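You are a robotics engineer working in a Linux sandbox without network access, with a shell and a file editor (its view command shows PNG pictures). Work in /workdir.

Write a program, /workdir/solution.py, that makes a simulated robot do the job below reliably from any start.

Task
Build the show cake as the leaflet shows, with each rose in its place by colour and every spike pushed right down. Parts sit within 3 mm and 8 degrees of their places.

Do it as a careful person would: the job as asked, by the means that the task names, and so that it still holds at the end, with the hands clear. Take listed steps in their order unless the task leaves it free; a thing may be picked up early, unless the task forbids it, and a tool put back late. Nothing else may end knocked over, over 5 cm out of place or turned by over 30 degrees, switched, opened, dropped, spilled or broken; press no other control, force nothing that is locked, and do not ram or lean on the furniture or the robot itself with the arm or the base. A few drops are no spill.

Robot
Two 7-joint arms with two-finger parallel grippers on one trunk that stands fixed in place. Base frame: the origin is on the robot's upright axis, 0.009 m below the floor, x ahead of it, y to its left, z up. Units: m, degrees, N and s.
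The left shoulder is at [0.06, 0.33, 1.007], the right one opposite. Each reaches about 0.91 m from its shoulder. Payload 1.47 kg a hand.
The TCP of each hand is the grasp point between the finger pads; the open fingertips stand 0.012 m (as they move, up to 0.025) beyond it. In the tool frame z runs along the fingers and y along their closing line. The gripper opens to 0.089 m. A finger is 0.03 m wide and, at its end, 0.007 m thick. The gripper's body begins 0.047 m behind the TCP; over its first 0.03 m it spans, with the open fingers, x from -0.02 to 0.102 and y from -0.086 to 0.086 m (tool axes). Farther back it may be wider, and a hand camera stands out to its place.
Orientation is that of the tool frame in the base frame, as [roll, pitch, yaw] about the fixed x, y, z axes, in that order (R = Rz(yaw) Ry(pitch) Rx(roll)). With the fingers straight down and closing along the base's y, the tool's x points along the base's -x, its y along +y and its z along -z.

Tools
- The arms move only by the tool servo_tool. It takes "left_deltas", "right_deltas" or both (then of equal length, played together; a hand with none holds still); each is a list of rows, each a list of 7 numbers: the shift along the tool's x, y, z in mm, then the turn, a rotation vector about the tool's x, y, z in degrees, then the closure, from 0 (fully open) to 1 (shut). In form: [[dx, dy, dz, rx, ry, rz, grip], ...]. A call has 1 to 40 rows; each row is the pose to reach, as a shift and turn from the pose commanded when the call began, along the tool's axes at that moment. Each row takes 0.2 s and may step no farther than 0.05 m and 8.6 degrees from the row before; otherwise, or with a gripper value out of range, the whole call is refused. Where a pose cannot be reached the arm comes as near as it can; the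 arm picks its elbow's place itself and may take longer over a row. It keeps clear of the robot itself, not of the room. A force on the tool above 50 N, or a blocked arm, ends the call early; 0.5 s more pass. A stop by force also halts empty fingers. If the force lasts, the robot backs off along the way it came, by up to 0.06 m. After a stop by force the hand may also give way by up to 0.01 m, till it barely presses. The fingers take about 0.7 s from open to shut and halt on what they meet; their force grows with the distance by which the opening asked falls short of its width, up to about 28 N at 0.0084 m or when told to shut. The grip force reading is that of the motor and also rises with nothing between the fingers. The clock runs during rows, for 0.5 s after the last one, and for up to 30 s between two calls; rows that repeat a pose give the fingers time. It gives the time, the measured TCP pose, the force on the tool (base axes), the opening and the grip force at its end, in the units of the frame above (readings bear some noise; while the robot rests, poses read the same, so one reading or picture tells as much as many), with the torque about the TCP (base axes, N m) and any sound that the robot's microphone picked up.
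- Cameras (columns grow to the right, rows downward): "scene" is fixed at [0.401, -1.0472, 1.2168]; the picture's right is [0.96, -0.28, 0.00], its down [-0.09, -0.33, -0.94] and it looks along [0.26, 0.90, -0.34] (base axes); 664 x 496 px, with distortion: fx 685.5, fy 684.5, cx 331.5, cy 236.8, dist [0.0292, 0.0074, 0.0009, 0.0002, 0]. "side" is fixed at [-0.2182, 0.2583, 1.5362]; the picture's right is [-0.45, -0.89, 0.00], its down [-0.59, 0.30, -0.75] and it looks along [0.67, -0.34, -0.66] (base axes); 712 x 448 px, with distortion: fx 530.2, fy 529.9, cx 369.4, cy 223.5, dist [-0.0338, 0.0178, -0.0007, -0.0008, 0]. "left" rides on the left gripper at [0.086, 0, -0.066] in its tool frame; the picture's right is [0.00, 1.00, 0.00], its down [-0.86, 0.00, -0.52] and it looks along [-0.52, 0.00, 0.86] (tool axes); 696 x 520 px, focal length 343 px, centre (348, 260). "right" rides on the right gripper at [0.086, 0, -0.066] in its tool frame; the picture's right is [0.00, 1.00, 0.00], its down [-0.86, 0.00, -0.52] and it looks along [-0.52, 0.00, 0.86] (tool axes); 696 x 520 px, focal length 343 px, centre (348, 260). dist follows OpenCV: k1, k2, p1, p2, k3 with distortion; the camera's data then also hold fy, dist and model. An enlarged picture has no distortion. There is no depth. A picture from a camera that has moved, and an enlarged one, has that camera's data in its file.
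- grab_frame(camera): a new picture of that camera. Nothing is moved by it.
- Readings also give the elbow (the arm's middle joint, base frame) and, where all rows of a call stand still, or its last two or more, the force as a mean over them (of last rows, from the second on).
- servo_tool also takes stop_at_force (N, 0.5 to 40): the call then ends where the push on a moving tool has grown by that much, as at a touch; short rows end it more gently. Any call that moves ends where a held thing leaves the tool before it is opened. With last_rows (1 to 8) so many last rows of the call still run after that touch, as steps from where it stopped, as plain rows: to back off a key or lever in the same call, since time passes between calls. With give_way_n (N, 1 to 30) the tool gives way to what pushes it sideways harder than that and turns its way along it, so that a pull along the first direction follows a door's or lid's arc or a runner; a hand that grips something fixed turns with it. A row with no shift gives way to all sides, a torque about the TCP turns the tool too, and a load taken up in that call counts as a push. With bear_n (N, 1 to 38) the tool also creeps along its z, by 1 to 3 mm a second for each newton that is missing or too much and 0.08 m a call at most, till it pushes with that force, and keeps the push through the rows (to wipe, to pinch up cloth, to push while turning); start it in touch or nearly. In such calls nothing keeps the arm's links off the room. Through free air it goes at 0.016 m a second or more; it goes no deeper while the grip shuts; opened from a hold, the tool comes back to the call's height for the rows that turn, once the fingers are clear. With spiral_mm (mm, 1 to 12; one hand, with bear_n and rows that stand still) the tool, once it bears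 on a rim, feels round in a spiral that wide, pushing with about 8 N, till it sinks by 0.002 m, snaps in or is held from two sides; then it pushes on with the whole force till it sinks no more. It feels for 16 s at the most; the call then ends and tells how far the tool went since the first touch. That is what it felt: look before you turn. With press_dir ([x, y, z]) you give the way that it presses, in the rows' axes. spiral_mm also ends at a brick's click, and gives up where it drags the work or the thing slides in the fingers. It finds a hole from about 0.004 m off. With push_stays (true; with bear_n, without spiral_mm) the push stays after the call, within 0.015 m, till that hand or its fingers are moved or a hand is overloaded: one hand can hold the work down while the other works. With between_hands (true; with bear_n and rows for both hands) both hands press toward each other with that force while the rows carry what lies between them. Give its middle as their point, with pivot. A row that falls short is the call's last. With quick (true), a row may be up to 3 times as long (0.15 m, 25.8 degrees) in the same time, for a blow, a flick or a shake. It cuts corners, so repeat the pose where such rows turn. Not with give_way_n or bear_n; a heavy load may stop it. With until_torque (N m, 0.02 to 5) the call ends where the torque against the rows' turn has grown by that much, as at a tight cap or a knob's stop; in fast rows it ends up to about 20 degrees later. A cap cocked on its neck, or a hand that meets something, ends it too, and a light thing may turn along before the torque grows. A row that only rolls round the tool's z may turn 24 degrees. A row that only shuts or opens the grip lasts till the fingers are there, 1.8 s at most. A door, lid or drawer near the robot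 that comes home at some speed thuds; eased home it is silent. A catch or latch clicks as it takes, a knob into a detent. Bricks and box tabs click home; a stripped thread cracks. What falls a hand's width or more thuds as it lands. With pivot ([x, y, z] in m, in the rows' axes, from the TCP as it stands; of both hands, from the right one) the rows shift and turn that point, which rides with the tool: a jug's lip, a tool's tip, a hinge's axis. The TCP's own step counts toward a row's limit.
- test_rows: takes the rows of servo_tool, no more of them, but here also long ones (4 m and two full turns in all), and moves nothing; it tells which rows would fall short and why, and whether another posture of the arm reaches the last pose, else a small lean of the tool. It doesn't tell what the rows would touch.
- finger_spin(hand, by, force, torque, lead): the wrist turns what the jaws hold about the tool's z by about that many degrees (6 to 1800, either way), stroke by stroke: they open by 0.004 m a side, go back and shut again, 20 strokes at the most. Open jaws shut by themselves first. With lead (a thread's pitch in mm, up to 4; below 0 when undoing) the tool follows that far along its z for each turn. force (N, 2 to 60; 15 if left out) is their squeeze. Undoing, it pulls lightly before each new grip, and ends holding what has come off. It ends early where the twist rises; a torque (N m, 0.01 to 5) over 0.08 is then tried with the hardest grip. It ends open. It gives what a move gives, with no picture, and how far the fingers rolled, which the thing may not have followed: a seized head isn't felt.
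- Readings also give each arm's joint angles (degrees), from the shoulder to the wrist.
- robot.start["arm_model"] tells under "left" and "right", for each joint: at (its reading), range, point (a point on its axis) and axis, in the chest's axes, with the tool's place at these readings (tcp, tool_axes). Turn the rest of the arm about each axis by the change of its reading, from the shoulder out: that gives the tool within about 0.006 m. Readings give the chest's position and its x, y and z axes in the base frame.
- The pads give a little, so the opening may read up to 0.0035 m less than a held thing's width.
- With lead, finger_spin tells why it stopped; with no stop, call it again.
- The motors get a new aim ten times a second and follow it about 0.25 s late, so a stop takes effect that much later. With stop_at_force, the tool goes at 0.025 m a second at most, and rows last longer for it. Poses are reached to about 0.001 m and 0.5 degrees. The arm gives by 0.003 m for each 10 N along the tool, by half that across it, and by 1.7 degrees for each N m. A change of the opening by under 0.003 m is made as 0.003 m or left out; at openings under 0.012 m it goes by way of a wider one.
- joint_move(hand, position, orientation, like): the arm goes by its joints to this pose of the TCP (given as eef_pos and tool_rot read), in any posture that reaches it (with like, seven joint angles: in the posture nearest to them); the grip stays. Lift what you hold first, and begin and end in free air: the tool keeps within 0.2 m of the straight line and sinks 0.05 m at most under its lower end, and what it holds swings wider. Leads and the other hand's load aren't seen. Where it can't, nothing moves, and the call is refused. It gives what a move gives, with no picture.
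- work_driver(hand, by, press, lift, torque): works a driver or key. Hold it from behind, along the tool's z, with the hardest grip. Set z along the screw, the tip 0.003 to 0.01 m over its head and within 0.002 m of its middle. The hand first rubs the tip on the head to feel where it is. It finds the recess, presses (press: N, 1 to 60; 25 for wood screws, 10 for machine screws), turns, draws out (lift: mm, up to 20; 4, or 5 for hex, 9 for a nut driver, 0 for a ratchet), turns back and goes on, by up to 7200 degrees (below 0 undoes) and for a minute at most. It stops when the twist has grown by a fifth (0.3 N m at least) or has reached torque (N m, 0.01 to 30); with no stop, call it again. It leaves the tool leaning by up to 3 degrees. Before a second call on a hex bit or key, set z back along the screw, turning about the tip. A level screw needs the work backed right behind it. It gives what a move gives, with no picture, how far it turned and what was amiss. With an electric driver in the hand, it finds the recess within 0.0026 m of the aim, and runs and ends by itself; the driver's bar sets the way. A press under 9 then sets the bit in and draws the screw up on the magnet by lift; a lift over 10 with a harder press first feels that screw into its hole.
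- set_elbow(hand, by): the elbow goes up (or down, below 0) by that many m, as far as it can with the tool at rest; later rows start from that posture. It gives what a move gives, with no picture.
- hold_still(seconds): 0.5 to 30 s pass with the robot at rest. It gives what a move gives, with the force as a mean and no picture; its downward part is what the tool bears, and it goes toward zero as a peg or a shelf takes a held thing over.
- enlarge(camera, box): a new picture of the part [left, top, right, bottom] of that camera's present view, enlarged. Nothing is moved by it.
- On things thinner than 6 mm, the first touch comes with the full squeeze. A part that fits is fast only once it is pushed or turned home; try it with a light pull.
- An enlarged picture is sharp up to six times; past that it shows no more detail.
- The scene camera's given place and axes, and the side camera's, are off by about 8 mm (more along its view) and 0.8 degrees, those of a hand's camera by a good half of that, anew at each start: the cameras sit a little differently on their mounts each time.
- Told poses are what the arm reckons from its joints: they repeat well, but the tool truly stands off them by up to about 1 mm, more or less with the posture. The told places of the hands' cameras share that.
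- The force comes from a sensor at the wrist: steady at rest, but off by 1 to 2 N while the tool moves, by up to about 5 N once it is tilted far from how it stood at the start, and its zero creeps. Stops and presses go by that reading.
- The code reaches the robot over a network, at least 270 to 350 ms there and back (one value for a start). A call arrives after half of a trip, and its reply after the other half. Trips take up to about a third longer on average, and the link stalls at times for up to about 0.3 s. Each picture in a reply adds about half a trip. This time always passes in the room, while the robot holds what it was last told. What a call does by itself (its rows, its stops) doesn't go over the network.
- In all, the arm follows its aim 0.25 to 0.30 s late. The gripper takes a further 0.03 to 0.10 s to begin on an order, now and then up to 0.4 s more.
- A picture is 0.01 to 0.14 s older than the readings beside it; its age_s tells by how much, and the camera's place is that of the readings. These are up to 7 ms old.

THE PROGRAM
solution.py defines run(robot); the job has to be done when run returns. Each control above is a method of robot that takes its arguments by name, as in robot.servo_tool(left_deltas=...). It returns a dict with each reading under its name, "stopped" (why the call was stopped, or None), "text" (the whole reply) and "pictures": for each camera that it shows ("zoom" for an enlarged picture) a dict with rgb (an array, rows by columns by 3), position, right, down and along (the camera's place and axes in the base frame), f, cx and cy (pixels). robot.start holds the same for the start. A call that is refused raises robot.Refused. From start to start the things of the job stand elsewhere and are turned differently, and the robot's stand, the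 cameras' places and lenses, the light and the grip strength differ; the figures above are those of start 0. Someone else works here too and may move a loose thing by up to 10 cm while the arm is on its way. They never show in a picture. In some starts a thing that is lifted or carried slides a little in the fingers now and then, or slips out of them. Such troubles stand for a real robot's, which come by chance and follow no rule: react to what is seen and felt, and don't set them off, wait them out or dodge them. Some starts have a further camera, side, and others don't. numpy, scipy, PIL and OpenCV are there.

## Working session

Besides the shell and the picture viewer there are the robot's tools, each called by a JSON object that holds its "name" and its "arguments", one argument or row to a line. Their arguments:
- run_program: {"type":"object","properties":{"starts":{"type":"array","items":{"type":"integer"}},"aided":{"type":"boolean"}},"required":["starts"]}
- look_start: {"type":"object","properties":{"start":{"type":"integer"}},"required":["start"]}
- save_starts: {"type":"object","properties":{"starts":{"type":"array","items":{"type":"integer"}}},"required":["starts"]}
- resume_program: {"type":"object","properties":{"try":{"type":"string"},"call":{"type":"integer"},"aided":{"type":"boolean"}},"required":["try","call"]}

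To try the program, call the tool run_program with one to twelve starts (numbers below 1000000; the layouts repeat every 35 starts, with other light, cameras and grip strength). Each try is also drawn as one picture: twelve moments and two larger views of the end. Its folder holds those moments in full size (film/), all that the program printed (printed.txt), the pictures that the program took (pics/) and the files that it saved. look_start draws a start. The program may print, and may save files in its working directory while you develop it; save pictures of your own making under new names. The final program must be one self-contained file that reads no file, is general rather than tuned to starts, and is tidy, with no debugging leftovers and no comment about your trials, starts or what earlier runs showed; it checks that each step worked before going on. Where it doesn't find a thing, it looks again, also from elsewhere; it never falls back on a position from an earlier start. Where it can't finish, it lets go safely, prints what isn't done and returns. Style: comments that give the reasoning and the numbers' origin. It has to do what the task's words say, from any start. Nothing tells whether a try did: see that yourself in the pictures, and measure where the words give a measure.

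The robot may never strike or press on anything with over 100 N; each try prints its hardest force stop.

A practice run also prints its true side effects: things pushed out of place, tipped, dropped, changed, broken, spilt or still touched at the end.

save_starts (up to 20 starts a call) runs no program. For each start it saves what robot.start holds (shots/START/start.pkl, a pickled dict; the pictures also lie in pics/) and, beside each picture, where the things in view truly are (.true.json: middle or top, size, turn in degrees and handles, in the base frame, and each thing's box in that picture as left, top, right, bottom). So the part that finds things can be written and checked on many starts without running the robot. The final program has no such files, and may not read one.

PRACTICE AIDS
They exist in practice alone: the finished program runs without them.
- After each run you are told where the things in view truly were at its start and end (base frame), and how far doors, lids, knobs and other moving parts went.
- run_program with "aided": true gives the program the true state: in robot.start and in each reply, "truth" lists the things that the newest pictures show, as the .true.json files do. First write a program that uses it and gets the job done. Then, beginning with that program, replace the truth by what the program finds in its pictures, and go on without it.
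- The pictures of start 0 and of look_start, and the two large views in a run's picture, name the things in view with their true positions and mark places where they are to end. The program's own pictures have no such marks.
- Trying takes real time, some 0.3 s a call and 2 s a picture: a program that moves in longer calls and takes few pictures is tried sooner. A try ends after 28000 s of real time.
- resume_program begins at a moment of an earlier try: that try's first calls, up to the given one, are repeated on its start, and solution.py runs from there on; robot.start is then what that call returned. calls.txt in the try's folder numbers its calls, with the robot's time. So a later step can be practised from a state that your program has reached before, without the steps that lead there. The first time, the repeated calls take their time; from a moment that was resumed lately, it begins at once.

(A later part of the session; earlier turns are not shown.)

```bash
cd /workdir && cat src/f_holes.py src/g_table.py
```

```text
# ------------------------------------ calibration on the large tier's holes

def dark_spots(view, height):
    """Places at that height where a small dark spot lies on pale icing."""
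    rgb = cv2.GaussianBlur(view.rgb, (0, 0), 0.8)
    scale = view.f / max(view.eye[2] - height, 0.05)
    size = int(22 * MM * scale) | 1  # about twice the widest rim
    ground = cv2.morphologyEx(rgb, cv2.MORPH_CLOSE, np.ones((size, size), np.uint8)).astype(float)
    pale = (ground[..., 2] > 0.72 * ground[..., 0]) & (ground[..., 2] > 60)
    dark = (rgb[..., 2] < 0.78 * ground[..., 2]) & pale
    _, _, stats, middles = cv2.connectedComponentsWithStats(dark.astype(np.uint8))
    width, tall, area = stats[1:, 2:].T
    keep = (area > (2.2 * MM * scale) ** 2) & (np.maximum(width, tall) < size) & (area > 0.45 * width * tall)
    largest = np.argsort(-area[keep])[:120]
    return view.at_height(middles[1:][keep][largest], height)


def match_pattern(spots, pattern, sizes, tolerance=3 * MM):
    """Lay a pattern of holes over spots: (how many it meets, middle, yaw, size)."""
    seen, model = spots[:, 0] + 1j * spots[:, 1], pattern[:, 0] + 1j * pattern[:, 1]
    best = (0, None, 0, 1)
    for a, b in itertools.combinations(model, 2):
        factors = (seen[None] - seen[:, None]) / (b - a)
        first, second = np.nonzero((abs(factors) > sizes[0]) & (abs(factors) < sizes[1]))
        if not len(first):
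            continue
        factors = factors[first, second]
        middles = seen[first] - factors * a
        misses = abs((middles[:, None] + factors[:, None] * model)[:, :, None] - seen).min(2)
        scores = np.clip(1 - (misses / tolerance) ** 4, 0, 1).sum(1)
        i = np.argmax(scores)
        if scores[i] > best[0]:
            best = (scores[i], np.array([middles[i].real, middles[i].imag, spots[0, 2]]),
                    np.degrees(np.angle(factors[i])), abs(factors[i]))
    return best


def rim_middle(view, place, radius, reach=5 * MM):
    """The pixel of the middle of a hole's gold rim near place, or None.

    The icing is redrawn as if seen from straight above, so that the rim is a circle.
    Gold and hole are both dark in blue light, so the rim's outer edge is the border.
    """
    pitch = radius / 30
    steps = np.arange(-(1.5 * radius + reach), 1.5 * radius + reach, pitch)
    cells = place + np.stack([*np.meshgrid(steps, steps), np.zeros((len(steps),) * 2)], -1)
    blue = cv2.GaussianBlur(sample(view.rgb[..., 2], view.project(cells)), (0, 0), 1.0)
    usable = view.shows(cells, 0)
    if usable.mean() < 0.3:
        return None
    dark = (blue < 0.7 * np.percentile(blue[usable], 60)) | ~usable
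    for outline in cv2.findContours(dark.astype(np.uint8), cv2.RETR_EXTERNAL, cv2.CHAIN_APPROX_NONE)[0]:
        hull = cv2.convexHull(outline)
        moments = cv2.moments(hull)
        size = np.sqrt(moments['m00'] / np.pi)
        if not 0.75 < size / 30 < 1.3 or cv2.minEnclosingCircle(hull)[1] > 1.2 * size:
            continue
        middle = np.array([moments['m10'], moments['m01']]) / moments['m00'] * pitch + steps[0]
        if norm(middle) < reach:
            return view.project(place + np.r_[middle, 0])
    return None


def spot_large_tier(view, height):
    """The large tier, roughly, if the picture shows at least seven of its nine holes."""
    spots = dark_spots(view, height)
    if len(spots) < 7:
        return None
    count, middle, yaw, size = match_pattern(spots, np.r_[ROSE_HOLES, PILLAR_HOLES], (0.8, 1.2))
    if count < 6.5:
        return None
    return Thing(LARGE_TIER, level(np.r_[middle - size * LARGE_TOP * UP, yaw]), size)


def sight_holes(arm, tier):
    """Look at the large tier's holes from all round: (view, hole, pixel) for each one seen.

    Rolls tell the camera's place across the tool, leans its place along it, and
    near against far views tell the tier's size.
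    """
    stations = [(0, 25, -140, 0.42), (70, 35, -110, 0.27), (0, 8, -70, 0.22), (-60, 35, -40, 0.28),
                (0, 25, 0, 0.42), (0, 40, 0, 0.22), (70, 35, 50, 0.28), (0, 10, 90, 0.22),
                (-50, 33, 130, 0.3)]
    top = tier.at(LARGE_TOP * UP)
    home = heading(arm.chain.shoulder - top)
    sightings = []
    for azimuth, tilt, roll, distance in stations:
        poses, costs = [], []
        for nearer, extra in itertools.product(range(6), (0, -25, 25)):
            ray = unit(direction(home + azimuth, tilt) + 0.15 * nearer * direction(home))
            eye = along(top + ray * distance, ray) @ turn('z', home + 90 + roll + extra)
            poses.append(eye @ turn('x', 172) @ inverse(arm.camera))
            costs.append(0.7 * nearer + abs(extra) / 50)
        try:
            arm.travel_to_any(arm.choose(poses, np.array(costs)))
        except Setback:
            continue
        view = arm.close_up(top, 0.14)
        found = spot_large_tier(view, top[2])
        if not found:
            continue
        if not sightings:
            bare = found.at(ring(0.035, range(0, 360, 10), LARGE_TOP))
            for picture in (view, arm.picture()):
                arm.icing[picture.lens] = np.median(sample(picture.rgb, picture.project(bare)), 0)
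        for rim in LARGE_RIMS:
            pixel = rim_middle(view, found.at(rim.middle), found.size * rim.half[0])
            if pixel is not None:
                sightings.append((view, rim.middle, pixel))
    if len(sightings) < 35:
        raise Setback(f'the {arm.side} camera does not see the large tier well enough')
    return sightings


def calibrate(arms, sightings, tier):
    """Fit both cameras' mounts to the sightings; gives the large tier at its true pose and size."""
    # The mounts are off by some 4 mm (7 along the view) and 0.3 degrees about each axis.
    usual = np.r_[4 * MM, 4 * MM, 7 * MM, np.radians([0.3] * 3)]

    def misses_mm(x):
        errors = x[5:].reshape(-1, 6)
        for arm, error in zip(arms, errors):
            arm.mount_error = twist(error)
        places = apply(level(x), [x[4] * hole for _, hole, _ in sightings])
        misses = [(view.project(place) - pixel) / view.pixels_per_metre(place) / MM
                  for (view, _, pixel), place in zip(sightings, places)]
        return np.r_[np.ravel(misses), np.ravel(0.7 * errors / usual)]

    x = least_squares(misses_mm, np.r_[unlevel(tier.pose), tier.size, np.zeros(12)], x_scale='jac').x
    spread = np.percentile(np.abs(misses_mm(x)), 90)
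    trace('calibration', x[:3] / MM, x[3:5], spread, len(sightings), *(x[5:].reshape(-1, 6) / usual))
    if spread > 1.5:  # the arms themselves are true to about 1 mm
        for arm in arms:
            arm.mount_error = np.eye(4)
        raise Setback('the pictures of the large tier disagree')
    return Thing(LARGE_TIER, level(x), x[4])


# ------------------------------------------------------------------- table

def textured_points(views):
    """Points in space that two pictures show alike."""
    sift, matcher = cv2.SIFT_create(1500), cv2.BFMatcher()
    features = []
    for view in views:
        keys, codes = sift.detectAndCompute(view.rgb[..., 1], np.uint8(~view.mask(view.hands)))
        if len(keys) > 1:
            features.append((view.eye, view.rays([key.pt for key in keys]), codes))
    points = []
    for (eye_a, rays_a, codes_a), (eye_b, rays_b, codes_b) in itertools.combinations(features, 2):
        if norm(eye_a - eye_b) > 0.45:
            continue
        for best, second in matcher.knnMatch(codes_a, codes_b, 2):
            a, b = rays_a[best.queryIdx], rays_b[best.trainIdx]
            if best.distance < 0.8 * second.distance and angle(a, b) > 8:
                s, t = np.linalg.lstsq(np.c_[a, -b], eye_b - eye_a, rcond=None)[0]
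                if min(s, t) > 0.15 and norm(eye_a + s * a - eye_b - t * b) < 4 * MM:
                    points.append(eye_a + s * a)
    return np.reshape(points, (-1, 3))


def find_leaflet(points, table):
    """The leaflet on its stand: 0.43 m wide, 0.28 m high, leaning back by 30 degrees."""
    points = points[(points[:, 2] > table + 0.01) & (points[:, 2] < table + 0.28)] - table * UP
    points = points[np.unique((points / 0.012).round(), axis=0, return_index=True)[1]]
    best = (0, None, None)
    for azimuth in range(120, 240):
        local = apply(turn('z', -azimuth), points)
        feet = local[:, 0] + local[:, 2] * np.tan(np.radians(30))
        # High points count most: nothing else on the table is that tall.
        votes = np.clip(1 - ((feet - feet[:, None]) / 0.008) ** 2, 0, 1) @ local[:, 2]
        if votes.max(initial=0) > best[0]:
            foot = feet[np.argmax(votes)]
            best = (votes.max(), turn('z', azimuth) @ frame((foot, 0, table)), local[abs(feet - foot) < 0.008, 1])
    votes, pose, across = best
    if votes < 1.5:  # some 15 points
        return None
    starts = across[:, None]
    fullest = across[np.argmax(((across >= starts) & (across < starts + 0.42)).sum(1))]
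    left, right = np.percentile(across[(across >= fullest) & (across < fullest + 0.42)], [2, 98]) / MM
    unseen = max(430 - (right - left), 20)
    trace('leaflet', pose[:3, 3], len(across), left, right, unseen)
    side = [(4, 0), (-158, 280), (-220, 280), (-220, 0)]
    corners = [(x, y, z) for x, z in side for y in (left - unseen, right + unseen)]
    return Thing(Shape([Piece(None, corners)]), pose)


def rose_kind(rose, views):
    """Pink or red: pink petals have about a half of red in their colour, red ones over two thirds."""
    cells = rose.at(rose.shape.core.middle + grid(*[(-6 * MM, 0, 6 * MM)] * 3))
    red, green, _, _ = np.concatenate([shares(sample(view.rgb, view.project(cells)), view.arm.icing[view.lens])
                                       for view in views], 1)
    petals = green <= max(0.29, green.min())
    trace('   redness', np.median(red[petals]))
    return PINK_ROSE if np.median(red[petals]) < 0.585 else RED_ROSE


def views_of(point, views):
    """The five nearest pictures that show a point. From over 0.75 m a part has too few pixels."""
    views = [view for view in views if view.shows(point, 10) and norm(view.eye - point) < 0.75
             and not hidden(point[None], view.eye, view.hands)[0]]
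    return sorted(views, key=lambda view: norm(view.eye - point))[:5]


def alike(kind, things):
    """The things of that kind, with pink and red roses as one."""
    return [thing for thing in things if thing.shape is kind or {thing.shape, kind} == {PINK_ROSE, RED_ROSE}]


Place = collections.namedtuple('Place', 'name kind tier mouth')
TIER_PLACE = Place('the small tier', SMALL_TIER, LARGE_TIER, (0, 0, LARGE_TOP + 70 * MM))  # the pegs' tips

# The leaflet's steps, in its order. Within a step the order is free.
STEPS = [
    [Place(f'rose {i + 1} ({kind.name})', kind, LARGE_TIER, tuple(ROSE_HOLES[i]))
     for i, kind in enumerate([PINK_ROSE, RED_ROSE, YELLOW_ROSE, RED_ROSE, PINK_ROSE])],
    [Place(f'pillar {i + 1}', PILLAR, LARGE_TIER, tuple(hole)) for i, hole in enumerate(PILLAR_HOLES)],
    [TIER_PLACE],
    [Place('the heart', HEART, SMALL_TIER, (0, 0, POST_TOP))],
    [Place(f'candle {i + 1}', CANDLE, SMALL_TIER, tuple(hole)) for i, hole in enumerate(CANDLE_HOLES)]]
PLACES = [place for step in STEPS for place in step]
ODD_TILTS = (15, 30, 45, 60, 75, 105, 120, 135, 155)  # of a part that leans on something


class Table:
    """What is known of the things on the table."""

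    def __init__(self):
        self.cake = None  # the large tier
        self.seated = {}  # the parts on it, by place
        self.loose = []  # the other parts, and the block and the rack that hold them
        self.leaflet, self.print_marks = None, np.zeros((0, 3))
        self.unseen = [floor_at(0.95)]  # until it has looked, a hand stays about as high as it starts
        self.phantoms = []  # what looked like a part from afar, but not from near

    @property
    def height(self):
        return self.cake.pose[2, 3]

    @property
    def skyline(self):
        """The tallest loose thing, a pillar in its rack, is 0.11 m high at the most."""
        return self.height + 0.115 if self.cake else 0

    def things(self, *but):
        things = [self.cake, self.leaflet, *self.seated.values(), *self.loose]
        return [thing for thing in things if thing and thing not in but]

    def obstacles(self, *but):
        # The slender parts can lean a little in their holes.
        things = [padded(thing, 1.5 * MM * (thing.shape in (CANDLE, HEART))) for thing in self.things(*but)]
        return things + (self.unseen or [floor_at(self.height)])

    def tier(self, place):
        return self.cake if place.tier is LARGE_TIER else self.seated[TIER_PLACE]

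    def mouth(self, place):
        return self.tier(place).at(place.mouth)

    def home(self, place):
        """The part of that place as it should end up."""
        pose = frame(self.mouth(place) - self.cake.size * place.kind.spike * UP, self.cake.pose[:3, :3])
        return Thing(place.kind, pose, self.cake.size)

    def follow_cake(self, views):
        """If the large tier was moved, find it again with all that is on it."""
        whole = [self.cake, *self.seated.values()]

        def after(move):
            return [thing.posed(move @ thing.pose) for thing in whole]

        def settled(move, blur):
            doubt = [2 * blur, 2 * blur, 0, 0, 0, 2]
            return best_move(after(move), views, [], move @ self.cake.pose, doubt, blur) @ move

        middle, reach = self.cake.middle, np.array([0.2, 0.2, 0])
        views = sorted(views, key=lambda view: norm(view.project(middle) - view.centre))[:5]
        share = agreement(whole, views, [])[0]
        trace('cake', share)
        if share < 0.6:
            spot = next(spots(LARGE_TIER, views, [], middle - reach, middle + reach), middle)
            pose = settled(frame(spot - middle), 0.03) @ self.cake.pose
            moves = pose @ turn('z', np.arange(-60, 60, 2.5)) @ inverse(self.cake.pose)
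            move = settled(max(moves, key=lambda m: agreement(after(m), views, [], 3 * MM)[0]), 3 * MM)
            trace('cake moved?', unlevel(move @ self.cake.pose) - unlevel(self.cake.pose), agreement(after(move), views, [])[0])
            if agreement(after(move), views, [])[0] > share + 0.1:
                for thing in whole:
                    thing.pose = move @ thing.pose

    def hints(self, kind, count, views):
        """Where to look for things of a kind, and at which tilts, from the likely to the rare."""
        origin, core, tilts = self.cake.pose[:3, 3], kind.core.middle * UP, kind.rests or (0,)
        if kind in (PILLAR, HEART):
            for rack, hole in itertools.product(alike(RACK, self.loose), RACK_HOLES):
                yield rack.at(hole + core - kind.spike * UP), (0,)
        # Upright on the table or in a holder, then lying, fallen on the cake, or leaning on something.
        upright, low = (origin + [(-0.32, -0.68, a), (0.4, 0.68, b)]
                        for a, b in ((core[2], core[2] + 0.02 * bool(kind.rests)), (0.006, 0.055)))
        upstairs = origin + [(-0.13, -0.13, 0.085), (0.13, 0.13, 0.3)]
        rounds = [(low, tilts) if 'rose' in kind.name else (upright, (0,))] * 2
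        if kind.rests:
            rounds += [(low, tilts), (upstairs, tilts), (low, ODD_TILTS), (upstairs, ODD_TILTS)]
        for box, tilts in rounds:
            bases = (LARGE_TIER, SMALL_TIER) if box is upstairs else (BLOCK, RACK) if kind.rests else ()
            known = [thing for thing in self.things() if thing.shape not in bases]
            for spot in itertools.islice(spots(kind, views, known, *box), count + 3):
                yield spot, tilts

    def fits(self, kind, count, views, guesses):
        """Things of a kind, fitted at the guesses and then at the hints, each with its share."""
        def rated(thing):
            share, length = agreement([thing], views_of(thing.middle, views), self.things(), kind.blur / 2)
            trace('   spot', kind.name, thing.middle, round(thing.tilt), round(share, 2), round(length))
            return thing, share * (length > 100)

        for guess in guesses:
            if near := views_of(guess.middle, views):
                thing, share = rated(refined(guess, near, self.things(), 3 * MM))
                yield thing, share + 0.25 * (not kind.rests)  # a sheen can all but hide a holder
        tried = set()
        for spot, tilts in self.hints(kind, count, views):
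            near, others = views_of(spot, views), self.things()
            if len(near) > 1 and (*spot, tilts) not in tried and clearance(others, spot[None], 0) > 0:
                tried.add((*spot, tilts))
                yield rated(searched(kind, self.cake.size, spot, near, others, self.height, tilts))

    def find(self, kind, count, views, guesses):
        """Add plainly seen things to the loose ones, up to count. Gives the doubtful ones, best first."""
        doubtful = []
        for thing, share in self.fits(kind, count, views, guesses):
            if share < 0.33 or any(map(thing.overlaps, self.things() + alike(kind, self.phantoms))):
                continue
            if kind is RED_ROSE:
                thing.shape = rose_kind(thing, views_of(thing.middle, views))
            # Much in the room is white, and one side of a holder alone fits fairly well.
            if share < (0.62 if kind is PILLAR else 0.5 if kind.rests else 0.85):
                doubtful.append((share, thing))
                continue
            trace('found', thing.shape.name, thing.middle, round(thing.tilt), share)
            self.loose.append(thing)
            if len(alike(kind, self.loose)) >= count:
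                return []
        return [thing for _, thing in sorted(doubtful, key=lambda pair: -pair[0])]

    def under_candles(self):
        """The two ways in which the block can lie under its row of candles."""
        row = sorted((part.middle for part in alike(CANDLE, self.loose)), key=lambda middle: middle[1])
        if len(row) != len(CANDLE_HOLES):
            return []
        pose = level(np.r_[np.mean(row, 0)[:2], self.height, heading(row[-1] - row[0])])
        return [Thing(BLOCK, pose @ turn('z', side) @ frame((0, -55 * MM * self.cake.size, 0)), self.cake.size)
                for side in (0, 180)]

    def update(self, views, held):
        """Find everything that is neither on the cake nor in a hand."""
        self.follow_cake(views)
        self.print_marks = np.r_[self.print_marks, textured_points(views)]
        self.leaflet = find_leaflet(self.print_marks, self.height)
        wanted = collections.Counter(place.kind for place in PLACES if place not in self.seated)
        wanted.subtract(held)
        wanted[RED_ROSE] += wanted[PINK_ROSE]  # these are found together and told apart later
        wanted[BLOCK] = wanted[RACK] = 1
        earlier, self.unseen, doubtful = self.loose, [], {}
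        self.loose = [thing for thing in earlier if len(views_of(thing.middle, views)) < 2]
        for kind in (SMALL_TIER, CANDLE, BLOCK, RACK, PILLAR, RED_ROSE, HEART, YELLOW_ROSE):
            if len(alike(kind, self.loose)) < wanted[kind]:
                guesses = alike(kind, earlier) + (self.under_candles() if kind is BLOCK else [])
                doubtful[kind] = self.find(kind, wanted[kind], views, guesses)
                self.loose += doubtful[kind][:not kind.rests]
        # The doubtful parts come last, so that they take no plain one's place.
        for kind, things in doubtful.items():
            for thing in things:
                if len(alike(kind, self.loose)) < wanted[kind] and not any(map(thing.overlaps, self.things())):
                    trace('doubtful', thing.shape.name, thing.middle, round(thing.tilt))
                    self.loose.append(thing)

    def free_spots(self, part, near):
        """A few bare spots of the table, among the things on it so that they are off its edge."""
        corners = np.concatenate([thing.at(thing.shape.corners) for thing in [self.cake, *self.loose]])
        sides = ConvexHull(corners[:, :2]).equations
        cells = self.cake.pose[:3, 3] + grid(np.arange(-0.3, 0.3, 0.01), np.arange(-0.6, 0.6, 0.01), [0.005])
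        cells = cells[(cells[:, :2] @ sides[:, :2].T + sides[:, 2]).max(1) < -0.02]
        room = clearance(self.things(part), cells[:, None], part.size * part.shape.radius)
        merit = np.minimum(room, 0.05) - 0.1 * abs(norm((cells - near)[:, :2]) - 0.45)
        chosen = []
        for i in np.argsort(-merit):
            if room[i] > 0.005 and len(chosen) < 3 and all(norm(cells[i] - spot) > 0.06 for spot in chosen):
                chosen.append(cells[i])
        return chosen
```

```bash
cd /workdir && cat src/h_plan.py
```

```text
# ------------------------------------------------------------------ grasps

Grasp = collections.namedtuple('Grasp', 'cost pose width')  # pose: the tool in the part's frame
Plan = collections.namedtuple('Plan', 'cost arm grasp tool posture opening')
Goals = collections.namedtuple('Goals', 'poses spins costs')  # where a part may be let go

RELEASE = 8 * MM  # the fingers open by this much to let go
HOVER = 10 * MM  # a spike waits this far over its hole while the cameras look


def headroom(part):
    """How far the hand goes straight up and down: the spike leaves its hole, the fingers the part."""
    return max(part.size * part.shape.spike + 0.02, 0.042)


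@functools.lru_cache(None)
def grasps(kind, size):
    """All ways to hold a part, the soundest first.

    The pads lie along its axis. The hand may lean about their closing line, and the
    part may sit anywhere from deep between the pads to their very corner.
    """
    part, found = Thing(kind, np.eye(4), size), []
    seats = [(0, 19, 0.0), (0, 13, 0.1), (0, 8, 0.25), (0, 4, 1.0)]  # across, from the tip (mm), cost
    seats += [(side * x, depth, cost) for side in (-1, 1)
              for x, depth, cost in ((8, 15, 0.35), (7, 8, 0.5), (11.5, 3.5, 1.5))]
    for (rank, (height, width, spin)), (x, depth, cost), lean in itertools.product(
            enumerate(kind.grips), seats, range(-144, 145, 12)):
        width *= size * MM
        tip = fingertip(width)
        pose = (frame(size * height * MM * UP) @ turn('z', spin) @ turn('y', 180 + lean)
                @ frame((-x * MM, 0, depth * MM - tip)))
        pads = grid(np.linspace(-0.016, 0.016, 17), (width / 2 + MM) * np.array([-1, 1]),
                    tip - np.linspace(-0.002, 0.04, 22), [0])
        if clearance([part], *placed(pose, np.r_[pads, BODY_BALLS]))[0] > 0:
            found.append(Grasp(cost + 0.15 * rank + min((lean / 70) ** 2, 1.5), pose, width))
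    return sorted(found, key=lambda grasp: grasp.cost)


def reach(arm, tools, openings, obstacles, rise):
    """What it costs to come straight down on each tool pose, and the postures that far above them."""
    costs, postures = np.full(len(tools), np.inf), np.zeros((len(tools), 7))
    balls, gaps = hand_balls(*openings), np.ones(len(tools))
    left = np.flatnonzero(tools[:, 2, 2] < -0.05)
    for height, obstacle in itertools.product(np.linspace(0, rise, 4), obstacles):
        gaps[left] = np.minimum(gaps[left], clearance([obstacle], *placed(shifted(tools[left], height * UP), balls)))
        left = left[gaps[left] > 1.2 * MM]
        if not len(left):
            return costs, postures
    tools, gaps = tools[left], gaps[left]
    low, arrived = arm.chain.solve(tools)
    high, risen = arm.chain.solve(shifted(tools, rise * UP), low)
    robot = [arm.column(), *arm.other.links(arm.other.parked(arm.other.joints))]
    clear = np.minimum(clearance(obstacles + robot, *arm.limb_balls(low)),
                       clearance(robot, *placed(tools, balls))) > 0.025
    smooth = np.abs(high - low).max(1) < 0.5
    effort = (np.maximum(arm.chain.strain(low), arm.chain.strain(high))
              + np.clip(1 - gaps / (6 * MM), 0, 1) ** 2 + (angle(tools[:, :3, 2], -UP) / 100) ** 2)
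    for failed in arm.failed_poses:
        effort += 2 * (norm((tools - failed)[:, :3].transpose(0, 2, 1)) < [0.6, 0.6, 0.6, 0.02]).all(1)
    costs[left], postures[left] = np.where(arrived & risen & clear & smooth, effort, np.inf), high
    return costs, postures


def spins_of(kind):
    return np.arange(0, 360, 180 if kind is HEART else 10)


def seat_goals(home):
    """The part in its place. Where the fingers would meet the icing, it may drop the last of the way."""
    spins = spins_of(home.shape)
    shorts = [0] if home.shape is SMALL_TIER else [0, 4 * MM, 8 * MM]
    poses = [shifted(home.pose @ turn('z', spins), short * UP) for short in shorts]
    return Goals(np.concatenate(poses), np.tile(spins, len(shorts)), np.repeat(shorts, len(spins)) / (12 * MM))


def rest_goals(table, part, shoulder, anyhow=False):
    """The part laid down on a bare spot, best with its top toward that shoulder.

    With anyhow, it may also be set on its tip, as flat as the grasp allows.
    """
    poses, spins, costs = [], [], []
    tilts = [tilt for tilt in part.shape.rests if 0 < tilt < 100] or [0]
    if anyhow:
        tilts += [75, 60, 45, 30, 15, 0]
    for (rank, spot), tilt, away, spin in itertools.product(
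            enumerate(table.free_spots(part, shoulder)), tilts, range(-150, 181, 30), (0, 180)):
        pose = turn('z', heading(shoulder - spot) + 90 + away) @ turn('x', tilt)
        lying = part.posed(pose @ turn('z', spin + 90 * (part.shape is not HEART)))
        shift = np.r_[(spot - lying.middle)[:2], table.height + 1.5 * MM - lying.foot]
        poses.append(shifted(lying.pose, shift))
        spins.append(spin)
        costs.append(0.5 * rank + (away / 70) ** 2 + abs(tilt - tilts[0]) / 20)
    return Goals(np.reshape(poses, (-1, 4, 4)), np.array(spins), np.array(costs))


def near(obstacles, points):
    """The obstacles that a hand at those points could meet, the nearest first."""
    gaps = [obstacle(np.reshape(points, (-1, 3))).min() for obstacle in obstacles]
    return [obstacles[i] for i in np.argsort(gaps) if gaps[i] < 0.33]


def plan_transfer(arms, part, goals, obstacles):
    """The best arm and grasp to take the part from where it is to one of the goals, or None."""
    best = Plan(np.inf, *[None] * 5)
    if not len(goals.poses):
        return None
    spins, rise = spins_of(part.shape), headroom(part)
    fitting = (spins[:, None] - goals.spins) % (part.shape.period or 10) == 0
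    here, there = near(obstacles, part.middle), near(obstacles, goals.poses[:, :3, 3])
    for grasp, arm in itertools.product(grasps(part.shape, part.size), arms):
        if grasp.cost + 0.3 > best.cost:
            break
        if norm(part.middle - arm.chain.shoulder) > 0.95 or (goals.poses @ grasp.pose)[:, 2, 2].min() > 0:
            continue
        tools = part.pose @ turn('z', spins) @ grasp.pose
        for play, extra in ((11 * MM, 0), (6 * MM, 0.8)):
            taking, postures = reach(arm, tools, (grasp.width, grasp.width + play), here, rise)
            if taking.min() < np.inf:
                break
        if grasp.cost + extra + taking.min() >= best.cost:
            continue
        openings = grasp.width, grasp.width + RELEASE
        leaving = reach(arm, goals.poses @ grasp.pose, openings, there, rise)[0] + goals.costs
        totals = grasp.cost + extra + taking + np.where(fitting, leaving, np.inf).min(1)
        i = np.argmin(totals)
        if totals[i] < best.cost:
            best = Plan(totals[i], arm, grasp, tools[i], postures[i], grasp.width + play)
    return best if best.arm else None


def plan_press(arms, part, obstacles):
    """The best way to set the shut fingertips on a part's top, or None."""
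    top = part.at(part.shape.corners[:, 2].max() * UP)
    # With the flat of one tip, or leaning and with its lower end.
    ways = [(0, 0), (0, 9), (0, -9)] + [(side * lean, side * 11) for side in (-1, 1) for lean in (12, 24)]
    tools = np.concatenate([frame(top) @ turn('z', spins_of(PILLAR)) @ turn('y', 180 + lean)
                            @ frame((-x * MM, 2 * MM, -fingertip(0))) for lean, x in ways])
    plans = []
    for arm in arms:
        costs, postures = reach(arm, tools, [0], near(obstacles, top), headroom(part))
        costs += np.repeat([abs(x) / 30 + abs(lean) / 20 for lean, x in ways], len(tools) // len(ways))
        i = np.argmin(costs)
        plans.append(Plan(costs[i], arm, None, tools[i], postures[i], 0))
    best = min(plans, key=lambda plan: plan.cost)
    return best if best.cost < np.inf else None
```

```bash
cd /workdir && cat src/i_job.py
```

```text
# --------------------------------------------------------------------- job

TOUCH = 4  # N: over the force sensor's noise, under the 7 N that dent the cake


def straightened(part):
    """The part upright if it is nearly so, or else with its x axis level if it is round."""
    kind, axis = part.shape, part.pose[:3, 2]
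    if np.radians(part.tilt) * kind.radius < 5 * MM:
        core = kind.core.middle * UP
        return part.posed(level(np.r_[part.at(core) - part.size * core, heading(part.pose[:3, 0])]))
    if kind.period:
        return part
    return part.posed(level(np.r_[part.pose[:3, 3], heading(axis) + 90]) @ turn('x', part.tilt))


def fault(part, home):
    """What is wrong with a part that should be at home, by about half the task's tolerance."""
    core, period = part.shape.core.middle * UP, part.shape.period
    off = part.at(core) - home.at(core)
    if norm(off[:2]) > 2.6 * MM + 0.2 * max(off[2], 0) or part.tilt > 6:
        return 'stands askew'
    if period and abs(wrap(heading(part.pose[:3, 0]) - heading(home.pose[:3, 0]), period)) > 5:
        return 'is turned'
    if off[2] > 1.5 * MM + part.shape.core.rough / 3:
        return 'stands proud'
    return None


def face(arm, sights, blockers, shunned, tilt):
    """Bring the camera to where it sees those points, best square to the shunned directions."""
    target = sights.mean(0)
    ways = grid(np.arange(0, 360, 15), (20, 35, 50, 62, 72))
    rays = np.array([direction(*way) for way in ways])
    costs = ((ways[:, 1] - tilt) / 25) ** 2
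    costs += [6 * hidden(sights, target + 0.3 * ray, blockers, 2 * MM).mean() for ray in rays]
    for other in shunned:
        costs += 2.5 * np.cos(np.radians(ways[:, 0] - heading(other))) ** 4 + np.maximum(rays @ unit(other), 0) ** 8
    near_enough = norm(target + 0.3 * rays - arm.chain.shoulder) < 0.85
    arm.aim(target, rays[near_enough], costs[near_enough], (0.22, 0.29, 0.38))


class Job:
    def __init__(self, robot):
        self.table, readings = Table(), dict(robot.start)
        self.arms = [Arm(robot, side, readings, self.table) for side in ('left', 'right')]
        self.left, self.right = self.arms
        self.left.other, self.right.other = self.right, self.left
        self.surveys = 0

    def nearest_arm(self, thing):
        return min(self.arms, key=lambda arm: norm(arm.chain.shoulder - thing.middle))

    # Finding things.

    def find_large_tier(self):
        top = 0.82  # a cake on a table of the usual height; calibration finds the true one
        for x, y in itertools.product((0.52, 0.63, 0.4), (-0.08, 0.1, -0.28, 0.3)):
            arm = self.left if y > 0.15 else self.right
            arm.other.park()
            arm.aim(np.array([x, y, top]), [direction(180, tilt) for tilt in (10, 30)], [0, 1], (0.36, 0.45))
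            tier = spot_large_tier(arm.picture(), top)
            if tier:
                return tier
        raise Setback('the large tier is nowhere to be seen')

    def get_bearings(self):
        """Step 1: the large tier stands ready. Its holes calibrate both hand cameras."""
        tier = self.find_large_tier()
        # The parts are at most 0.12 m high; behind the tier stands the leaflet.
        behind = Piece(None, grid((110, 600), (-900, 900), (0, 310)))
        self.table.unseen = [floor_at(tier.pose[2, 3] + 0.125), Thing(Shape([behind]), frame(tier.pose[:3, 3]))]
        sightings = []
        for arm in (self.right, self.left):
            arm.other.park()
            sightings += sight_holes(arm, tier)
        self.table.cake = calibrate(self.arms, sightings, tier)

    def survey(self):
        """Look over the whole table, each time from other sides."""
        # Where to look, from the large tier (m), and from which azimuth and tilt.
        stations = {
            self.left: [(0.03, 0.03, 100, 20), (0.15, 0.22, 150, 20), (0.13, 0.42, 190, 30), (0.03, 0.35, 110, 25),
                        (-0.1, 0.4, 180, 10), (0.03, 0.33, 200, 30), (-0.12, 0.2, 180, 5)],
            self.right: [(0.05, 0, 250, 15), (0.2, -0.22, 190, 30), (-0.15, -0.22, 180, 5), (-0.03, -0.35, 130, 25),
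                         (-0.15, -0.46, 200, 10), (0.2, -0.4, 170, 30), (-0.03, -0.35, 270, 25), (0.06, -0.48, 100, 10)]}
        views = []
        for arm in [arm for arm in self.arms if not arm.held]:
            arm.get_ready(FULL_OPENING)
            for x, y, azimuth, tilt in stations[arm]:
                target = self.table.cake.pose[:3, 3] + (x, y, 0.03)
                ray = direction(azimuth + 70 * self.surveys, tilt)
                rays = [unit(ray + k * unit(arm.chain.shoulder - target)) for k in (0, 0.3, 0.8, 2)]
                try:
                    arm.aim(target, rays, range(len(rays)), (0.42, 0.5))
                except Setback:
                    continue
                views.append(arm.picture())
        self.surveys += 1
        trace_dump('survey', views=views, cake=self.table.cake, seated=list(self.table.seated.values()), places=[p.name for p in self.table.seated])
        self.table.update(views, [arm.held.shape for arm in self.arms if arm.held])
        trace_fit('survey', views, self.table.things(), self.table.things())

    def inspect(self, part):
        """Measure a loose part from near, just before it is taken."""
        table, kind = self.table, part.shape
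        arm = self.nearest_arm(part)
        arm.other.park()
        others, views = table.things(part), []
        for enough in (None, 0.55, 0.45, 0.38):
            face(arm, part.at(kind.corners[::9]), others, [view.eye - part.middle for view in views], 45)
            views.append(arm.close_up(part.middle, kind.radius + 0.025))
            if not enough:
                continue
            fits = [refined(part, views, others, kind.blur),
                    searched(kind, part.size, part.at(kind.core.middle * UP), views, others, table.height, kind.rests)]
            seen = max(fits, key=lambda fit: worth(fit, views, others))
            share = agreement([seen], views, others)[0]
            trace_fit('inspect', views, [seen], others, (seen.middle - part.middle) / MM, part.tilt, seen.tilt)
            if share > enough:
                part.pose = straightened(seen).pose
                if kind in (PINK_ROSE, RED_ROSE):
                    part.shape = rose_kind(seen, views)
                return
            if share < 0.3:
                break
        table.loose.remove(part)
        table.phantoms.append(part)
        raise Surprise(f'the {kind.name} is not where it was seen')

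    def anchored(self, view, place, part):
        """Shift the view's camera so that the cake is just where it is thought to be.

        The arms' readings are off by a millimetre or so, more than a hole allows. After this
        shift a part is measured against the cake itself, whichever hand's camera looks.
        """
        whole = [self.table.cake, *self.table.seated.values()]
        anchors = [thing for thing in whole if thing.shape is (PILLAR if place is TIER_PLACE else place.tier)]
        if part.foot < self.table.mouth(place)[2]:  # its own hole is filled
            anchors += [thing for thing in whole if thing.shape is place.kind]
        others = [part, *self.table.things(*anchors)]
        about = frame(self.table.mouth(place), view.pose[:3, :3])
        view.shift = -best_move(anchors, [view], others, about, [4 * MM, 4 * MM, 0, 0, 0, 0], 3 * MM, 0)[:3, 3]
        share, length = agreement(anchors, [view], others, 0.7 * MM, 0)
        trace('   anchor', view.arm.side, view.shift / MM, share, round(length))
        return share > 0.5 and length > 14

    def watch(self, arm, place, part, sights, radius):
        """Anchored pictures of a part at its place, by either hand: two from well apart if they can be had."""
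        views, clear, lost = [], [], 0
        blockers = [part, arm.hand(), *self.table.things()]
        middle = (part.middle + sights.mean(0)) / 2
        for eyes, move in [(arm, False), (arm.other, False)] + [(arm.other, True)] * 4:
            if move:
                try:
                    face(eyes, sights, blockers, [view.eye - middle for view in views], 55)
                except Surprise:
                    raise
                except Setback:
                    break
            else:
                outlook = eyes.outlook()
                if (not outlook.shows(middle, 40) or norm(outlook.eye - middle) > 0.42
                        or hidden(sights, outlook.eye, [eyes.hand(), *blockers]).mean() > 0.3 and not eyes.held
                        or any(abs(wrap(heading(outlook.eye - middle) - heading(view.eye - middle), 180)) < 30
                               for view in clear)):
                    continue
            views.append(eyes.close_up(middle, radius))
            if self.anchored(views[-1], place, part):
                clear.append(views[-1])
            else:
                trace_fit('lost', views[-1:], [self.table.tier(place), part], self.table.things())
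                lost += move
            if len(clear) == 2 or lost == 2:
                break
        if not clear:
            raise Surprise('the cake is not where it was seen')
        return clear

    # Moving things.

    def approach(self, plan):
        plan.arm.failed_poses.append(plan.tool)  # until it has worked
        plan.arm.get_ready(plan.opening)
        plan.arm.travel_to_any([plan.posture])

    def pick(self, plan, part):
        arm, rise = plan.arm, headroom(part)
        if not part.shape.period:
            part.pose = plan.tool @ inverse(plan.grasp.pose)
        self.approach(plan)
        # A last look: it may have been moved while the hand was on its way.
        views, others = [arm.close_up(part.middle, part.shape.radius + 0.015)], self.table.things(part)
        move = best_move([part], views, others, frame(part.middle), [3 * MM, 3 * MM, 0, 0, 0, 0], 3 * MM)
        part.pose = move @ part.pose
        share, length = agreement([part], views, others)
        trace_fit('last', views, [part], others, move[:3, 3] / MM)
        if share < 0.3 and length > 20 or norm(move[:3, 3]) > 6 * MM:
            raise Surprise(f'the {part.shape.name} has been moved')
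        tool = move @ plan.tool
        try:
            stopped = (arm.slide_to(shifted(tool, 0.8 * rise * UP), 5 * MM, stop_at_force=TOUCH)['stopped']
                       or arm.slide_to(tool, 3 * MM, stop_at_force=TOUCH)['stopped'])
            if stopped:
                if arm.pose[2, 3] > tool[2, 3] + 3 * MM:
                    raise Surprise(f'the fingers met something over the {part.shape.name}')
                arm.slide(MM * UP)
            arm.set_opening(0, rows=4)
            if not 0.6 * plan.grasp.width < arm.opening < plan.grasp.width + 5 * MM:
                arm.set_opening(plan.opening)
                raise Surprise(f'the fingers missed the {part.shape.name}')
            self.table.loose.remove(part)
            arm.failed_poses.pop()
            arm.held, arm.held_width = part.posed(inverse(arm.pose) @ part.pose), arm.opening
        finally:
            arm.slide((tool[2, 3] + rise - arm.pose[2, 3]) * UP, 6 * MM)

    def carry(self, arm, goals):
        """Bring what the arm holds over the best of the goals, and tell which."""
        tools = goals.poses @ inverse(arm.held.pose)
        if not len(tools):
            raise Setback('there is no room on the table')
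        obstacles = near(self.table.obstacles(), tools[:, :3, 3])
        costs, postures = reach(arm, tools, (arm.opening, arm.opening + RELEASE), obstacles, headroom(arm.held))
        costs += goals.costs + 0.1 * np.abs(postures - arm.joints).max(1)
        order = [i for i in np.argsort(costs) if costs[i] < np.inf and not goals.spins[i] % (arm.held.shape.period or 1)]
        arm.other.park()
        return goals.poses[order[arm.travel_to_any(postures[order])]]

    def let_go(self, arm):
        part, arm.held = arm.carried, None
        arm.set_opening(max(arm.opening + RELEASE, 14 * MM), rows=3)
        arm.slide(headroom(part) * UP, 6 * MM)
        return part

    def lay_down(self, arm, goals):
        goal = self.carry(arm, goals) @ inverse(arm.held.pose)
        arm.slide_to(goal, 2 * MM, stop_at_force=TOUCH)
        self.table.loose.append(self.let_go(arm))

    def line_up(self, arm, place):
        """See how the part sits in the fingers. Gives the tool pose that puts its tip on its hole."""
        part, kind, mouth = arm.carried, place.kind, self.table.mouth(place)
        if place is TIER_PLACE:
            sights = np.r_[part.at(CANDLE_HOLES), self.table.cake.at(ring(0.04, range(0, 360, 90), LARGE_TOP + 0.02))]
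        else:
            sights = np.r_[mouth + ring(5 * MM, range(0, 360, 60)), part.at(ring(4 * MM, range(0, 360, 60), -MM))]
        views = self.watch(arm, place, part, sights, 1.1 * kind.radius + 0.015)
        # Flat pads let it shift between them and turn about their closing line, but little else.
        jaws, axis = arm.pose[:3, 1], part.pose[:3, 2]
        across = unit(np.cross(jaws, axis))
        grip = part.at(kind.grips[0][0] * MM * UP)
        about = frame(grip, np.c_[across, jaws, np.cross(across, jaws)])
        part.pose = about @ inverse(frame(grip, np.c_[across, np.cross(axis, across), axis])) @ part.pose
        others = self.table.things()

        def fitted(shift, lean, blur):
            doubt = [shift, min(shift, 3 * MM), shift, 0.4, lean, min(lean, 4) * bool(kind.period)]
            fit = part.posed(best_move([part], views, others, about, doubt, blur) @ part.pose)
            return worth(fit, views, others), fit

        # Noise can pass for a small tilt, so a slide counts only if it fits clearly better.
        merit, seen = fitted(MM, 0.4, 1.5 * MM)
        slid = max((fitted(8 * MM, 10, blur) for blur in (2 * MM, 4 * MM, 8 * MM)), key=lambda pair: pair[0])
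        trace('   slid?', merit, slid[0], (slid[1].pose - seen.pose)[:3, 3] / MM, slid[1].tilt)
        if slid[0] > merit + 0.04 * agreement([seen], views, others)[1]:
            seen = slid[1]
        trace_fit('held', views, [seen], others, (seen.pose - arm.carried.pose)[:3, 3] / MM, seen.tilt)
        if agreement([seen], views, others)[0] < 0.35:
            raise Setback(f'the {kind.name} cannot be made out in the fingers')
        arm.held.pose = inverse(arm.pose) @ seen.pose
        yaw = heading((inverse(along(mouth, seen.pose[:3, 2])) @ seen.pose)[:3, 0])
        if kind.period:
            yaw -= wrap(yaw - heading(self.table.cake.pose[:3, 0]), kind.period)
        return level(np.r_[mouth, yaw]) @ inverse(arm.held.pose)

    def insert(self, arm, place):
        """Push the held part's spike down its hole and let go."""
        home = self.table.home(place)
        spike, goal = home.size * place.kind.spike, None
        for _ in range(6):
            if goal is None:
                goal = self.carry(arm, seat_goals(home))
                short = goal[2, 3] - home.pose[2, 3]
                tool = shifted(goal, (spike - short) * UP) @ inverse(arm.held.pose)
            arm.slide_to(shifted(tool, HOVER * UP), 4 * MM, stop_at_force=TOUCH)
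            before, tool = tool, self.line_up(arm, place)
            if norm((tool - before)[:3, 3]) > 5 * MM or angle(tool[:3, 2], before[:3, 2]) > 8:
                goal = None  # it sits much otherwise than planned: the fingers' room needs a new check
                continue
            # The joints have some slack: two short steps take it up in the way of the push.
            for height in (5 * MM, 2.5 * MM):
                arm.slide_to(shifted(tool, height * UP), 2 * MM, stop_at_force=TOUCH)
            trace('   above', (arm.pose - tool)[:3, 3] / MM)
            full = spike - short if short > MM else spike + MM
            for push in (TOUCH, 2 * TOUCH):  # firmer only once the spike is surely in its hole
                arm.slide_to(shifted(tool, -full * UP), MM, stop_at_force=push)
                depth = tool[2, 3] - arm.pose[2, 3]
                if not 6 * MM < depth < full - 2.5 * MM:
                    break
            trace('   depth', depth / MM, 'of', full / MM, (arm.pose - tool)[:2, 3] / MM, arm.read('ft_force'))
            if depth > 6 * MM:  # deep enough to stand by itself
                return self.let_go(arm)
        raise Setback(f'{place.name} does not go in')

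    def press(self, part, force):
        """Push a part down that sticks in its hole. Pulled out again, it could lift its tier along."""
        plan = plan_press(self.arms, part, self.table.obstacles())
        if not plan:
            raise Surprise(f'no hand can press on the {part.shape.name}')
        self.table.loose.append(part)
        self.approach(plan)
        self.table.loose.remove(part)
        above = plan.arm.pose
        plan.arm.slide_to(shifted(plan.tool, 3 * MM * UP), 4 * MM, stop_at_force=TOUCH)
        plan.arm.slide(-(part.size * part.shape.spike + 5 * MM) * UP, MM, stop_at_force=force)
        trace('pressed', (plan.arm.pose - plan.tool)[:3, 3] / MM)
        plan.arm.slide_to(above, 6 * MM)
        return plan.arm

    def check(self, arm, place):
        """Look whether the part ended at its place, and press it home if it stands proud."""
        home, others, kind = self.table.home(place), self.table.things(), place.kind
        sights = home.at(kind.corners[:, 2].max() * UP + ring(0.012, range(0, 360, 60), 2 * MM))
        for force in (6, 12, 20, None):
            views = self.watch(arm, place, home, sights, max(0.075, 2 * kind.radius) * 1.1)
            fits = [refined(home.posed(shifted(home.pose, up * UP)), views, others, 3 * MM,
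                            lean=3 if kind.radius > 0.03 else 0.5) for up in np.arange(0, kind.spike, 7 * MM)]
            seen = max(fits, key=lambda fit: agreement([fit], views, others)[0])
            trace_fit('check', views, [seen], others, (seen.middle - home.middle) / MM, seen.tilt, unlevel(inverse(home.pose) @ seen.pose)[3])
            if agreement([seen], views, others)[0] < 0.33:
                raise Surprise(f'{place.name} is not in its place')
            wrong = fault(seen, home)
            if not wrong:
                self.table.seated[place] = straightened(seen) if place is TIER_PLACE else home
                return
            if wrong != 'stands proud' or place is TIER_PLACE or not force:
                break
            arm = self.press(seen, force)
        self.table.loose.append(seen)
        raise Setback(f'{place.name} {wrong}')

    def add_a_part(self, places):
        """Fill one of the open places of a step, or at least bring a part nearer to that."""
        table = self.table
        parts = [part for part in table.loose if part.shape in {place.kind for place in places}]
        if not parts:
            table.phantoms.clear()
            raise Surprise(f'the part for {places[0].name} is nowhere to be seen')

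        def awkwardness(part):
            on_cake = norm((part.middle - table.cake.middle)[:2]) < 0.13
            room = clearance(table.things(part), part.at(part.shape.core.middle * UP)[None], 0)
            return part.tilt / 1000 - min(room, 0.035) - on_cake + 0.01 * norm(part.middle - table.cake.middle)

        for part in sorted(parts, key=awkwardness):
            self.inspect(part)
            # The hole that it stands in, if any; else the farthest, which near parts would hide.
            suited = [place for place in places if place.kind is part.shape]
            suited.sort(key=lambda place: (not part.overlaps(table.home(place)), -norm(table.mouth(place))))
            for place in suited:
                if not fault(part, table.home(place)):  # it slipped out of the fingers over its hole
                    table.loose.remove(part)
                    return self.check(self.nearest_arm(part), place)
                plan = plan_transfer(self.arms, part, seat_goals(table.home(place)), table.obstacles(part))
                trace_plan(place.name, plan, part)
                if plan:
                    self.pick(plan, part)
                    try:
                        self.insert(plan.arm, place)
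                    except Surprise:
                        if not plan.arm.held:
                            raise
                        self.survey()
                        self.insert(plan.arm, place)
                    return self.check(plan.arm, place)
            # No one grasp will do, as for a rose on its head: lay it down better first.
            goals = rest_goals(table, part, self.nearest_arm(table.cake).chain.shoulder)
            plan = suited and plan_transfer(self.arms, part, goals, table.obstacles(part))
            trace_plan('relay', plan, part)
            if plan:
                self.pick(plan, part)
                return self.lay_down(plan.arm, goals)
        raise Surprise(f'no hand can take the part for {places[0].name}')

    def empty_hands(self):
        for arm in self.arms:
            if arm.held:
                self.lay_down(arm, rest_goals(self.table, arm.carried, arm.chain.shoulder, anyhow=True))

    def build(self):
        """Work through the steps. After a setback, go on from whatever the cameras then show."""
        stale, failures = not self.table.loose, 0
        for step in STEPS:
            while places := [place for place in step if place not in self.table.seated]:
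                if failures > 10:
                    return
                trace_state(self)
                try:
                    self.empty_hands()
                    if not self.table.cake:
                        self.get_bearings()
                    if stale:
                        self.survey()
                        stale = False
                    self.add_a_part(places)
                except Setback as setback:
                    print(f'Setback: {setback}.')
                    trace('SETBACK', setback)
                    stale |= isinstance(setback, Surprise)
                failures = 0 if any(place in self.table.seated for place in places) else failures + 1


def run(robot):
    job = Job(robot)
    trace_resume(job)
    job.build()
    for tidy in (job.empty_hands, job.left.park, job.right.park):
        try:
            tidy()
        except Setback as setback:
            print(f'Setback: {setback}.')
    undone = [place.name for place in PLACES if place not in job.table.seated]
    print('Not done: ' + ', '.join(undone) if undone else 'The cake is built.')
```

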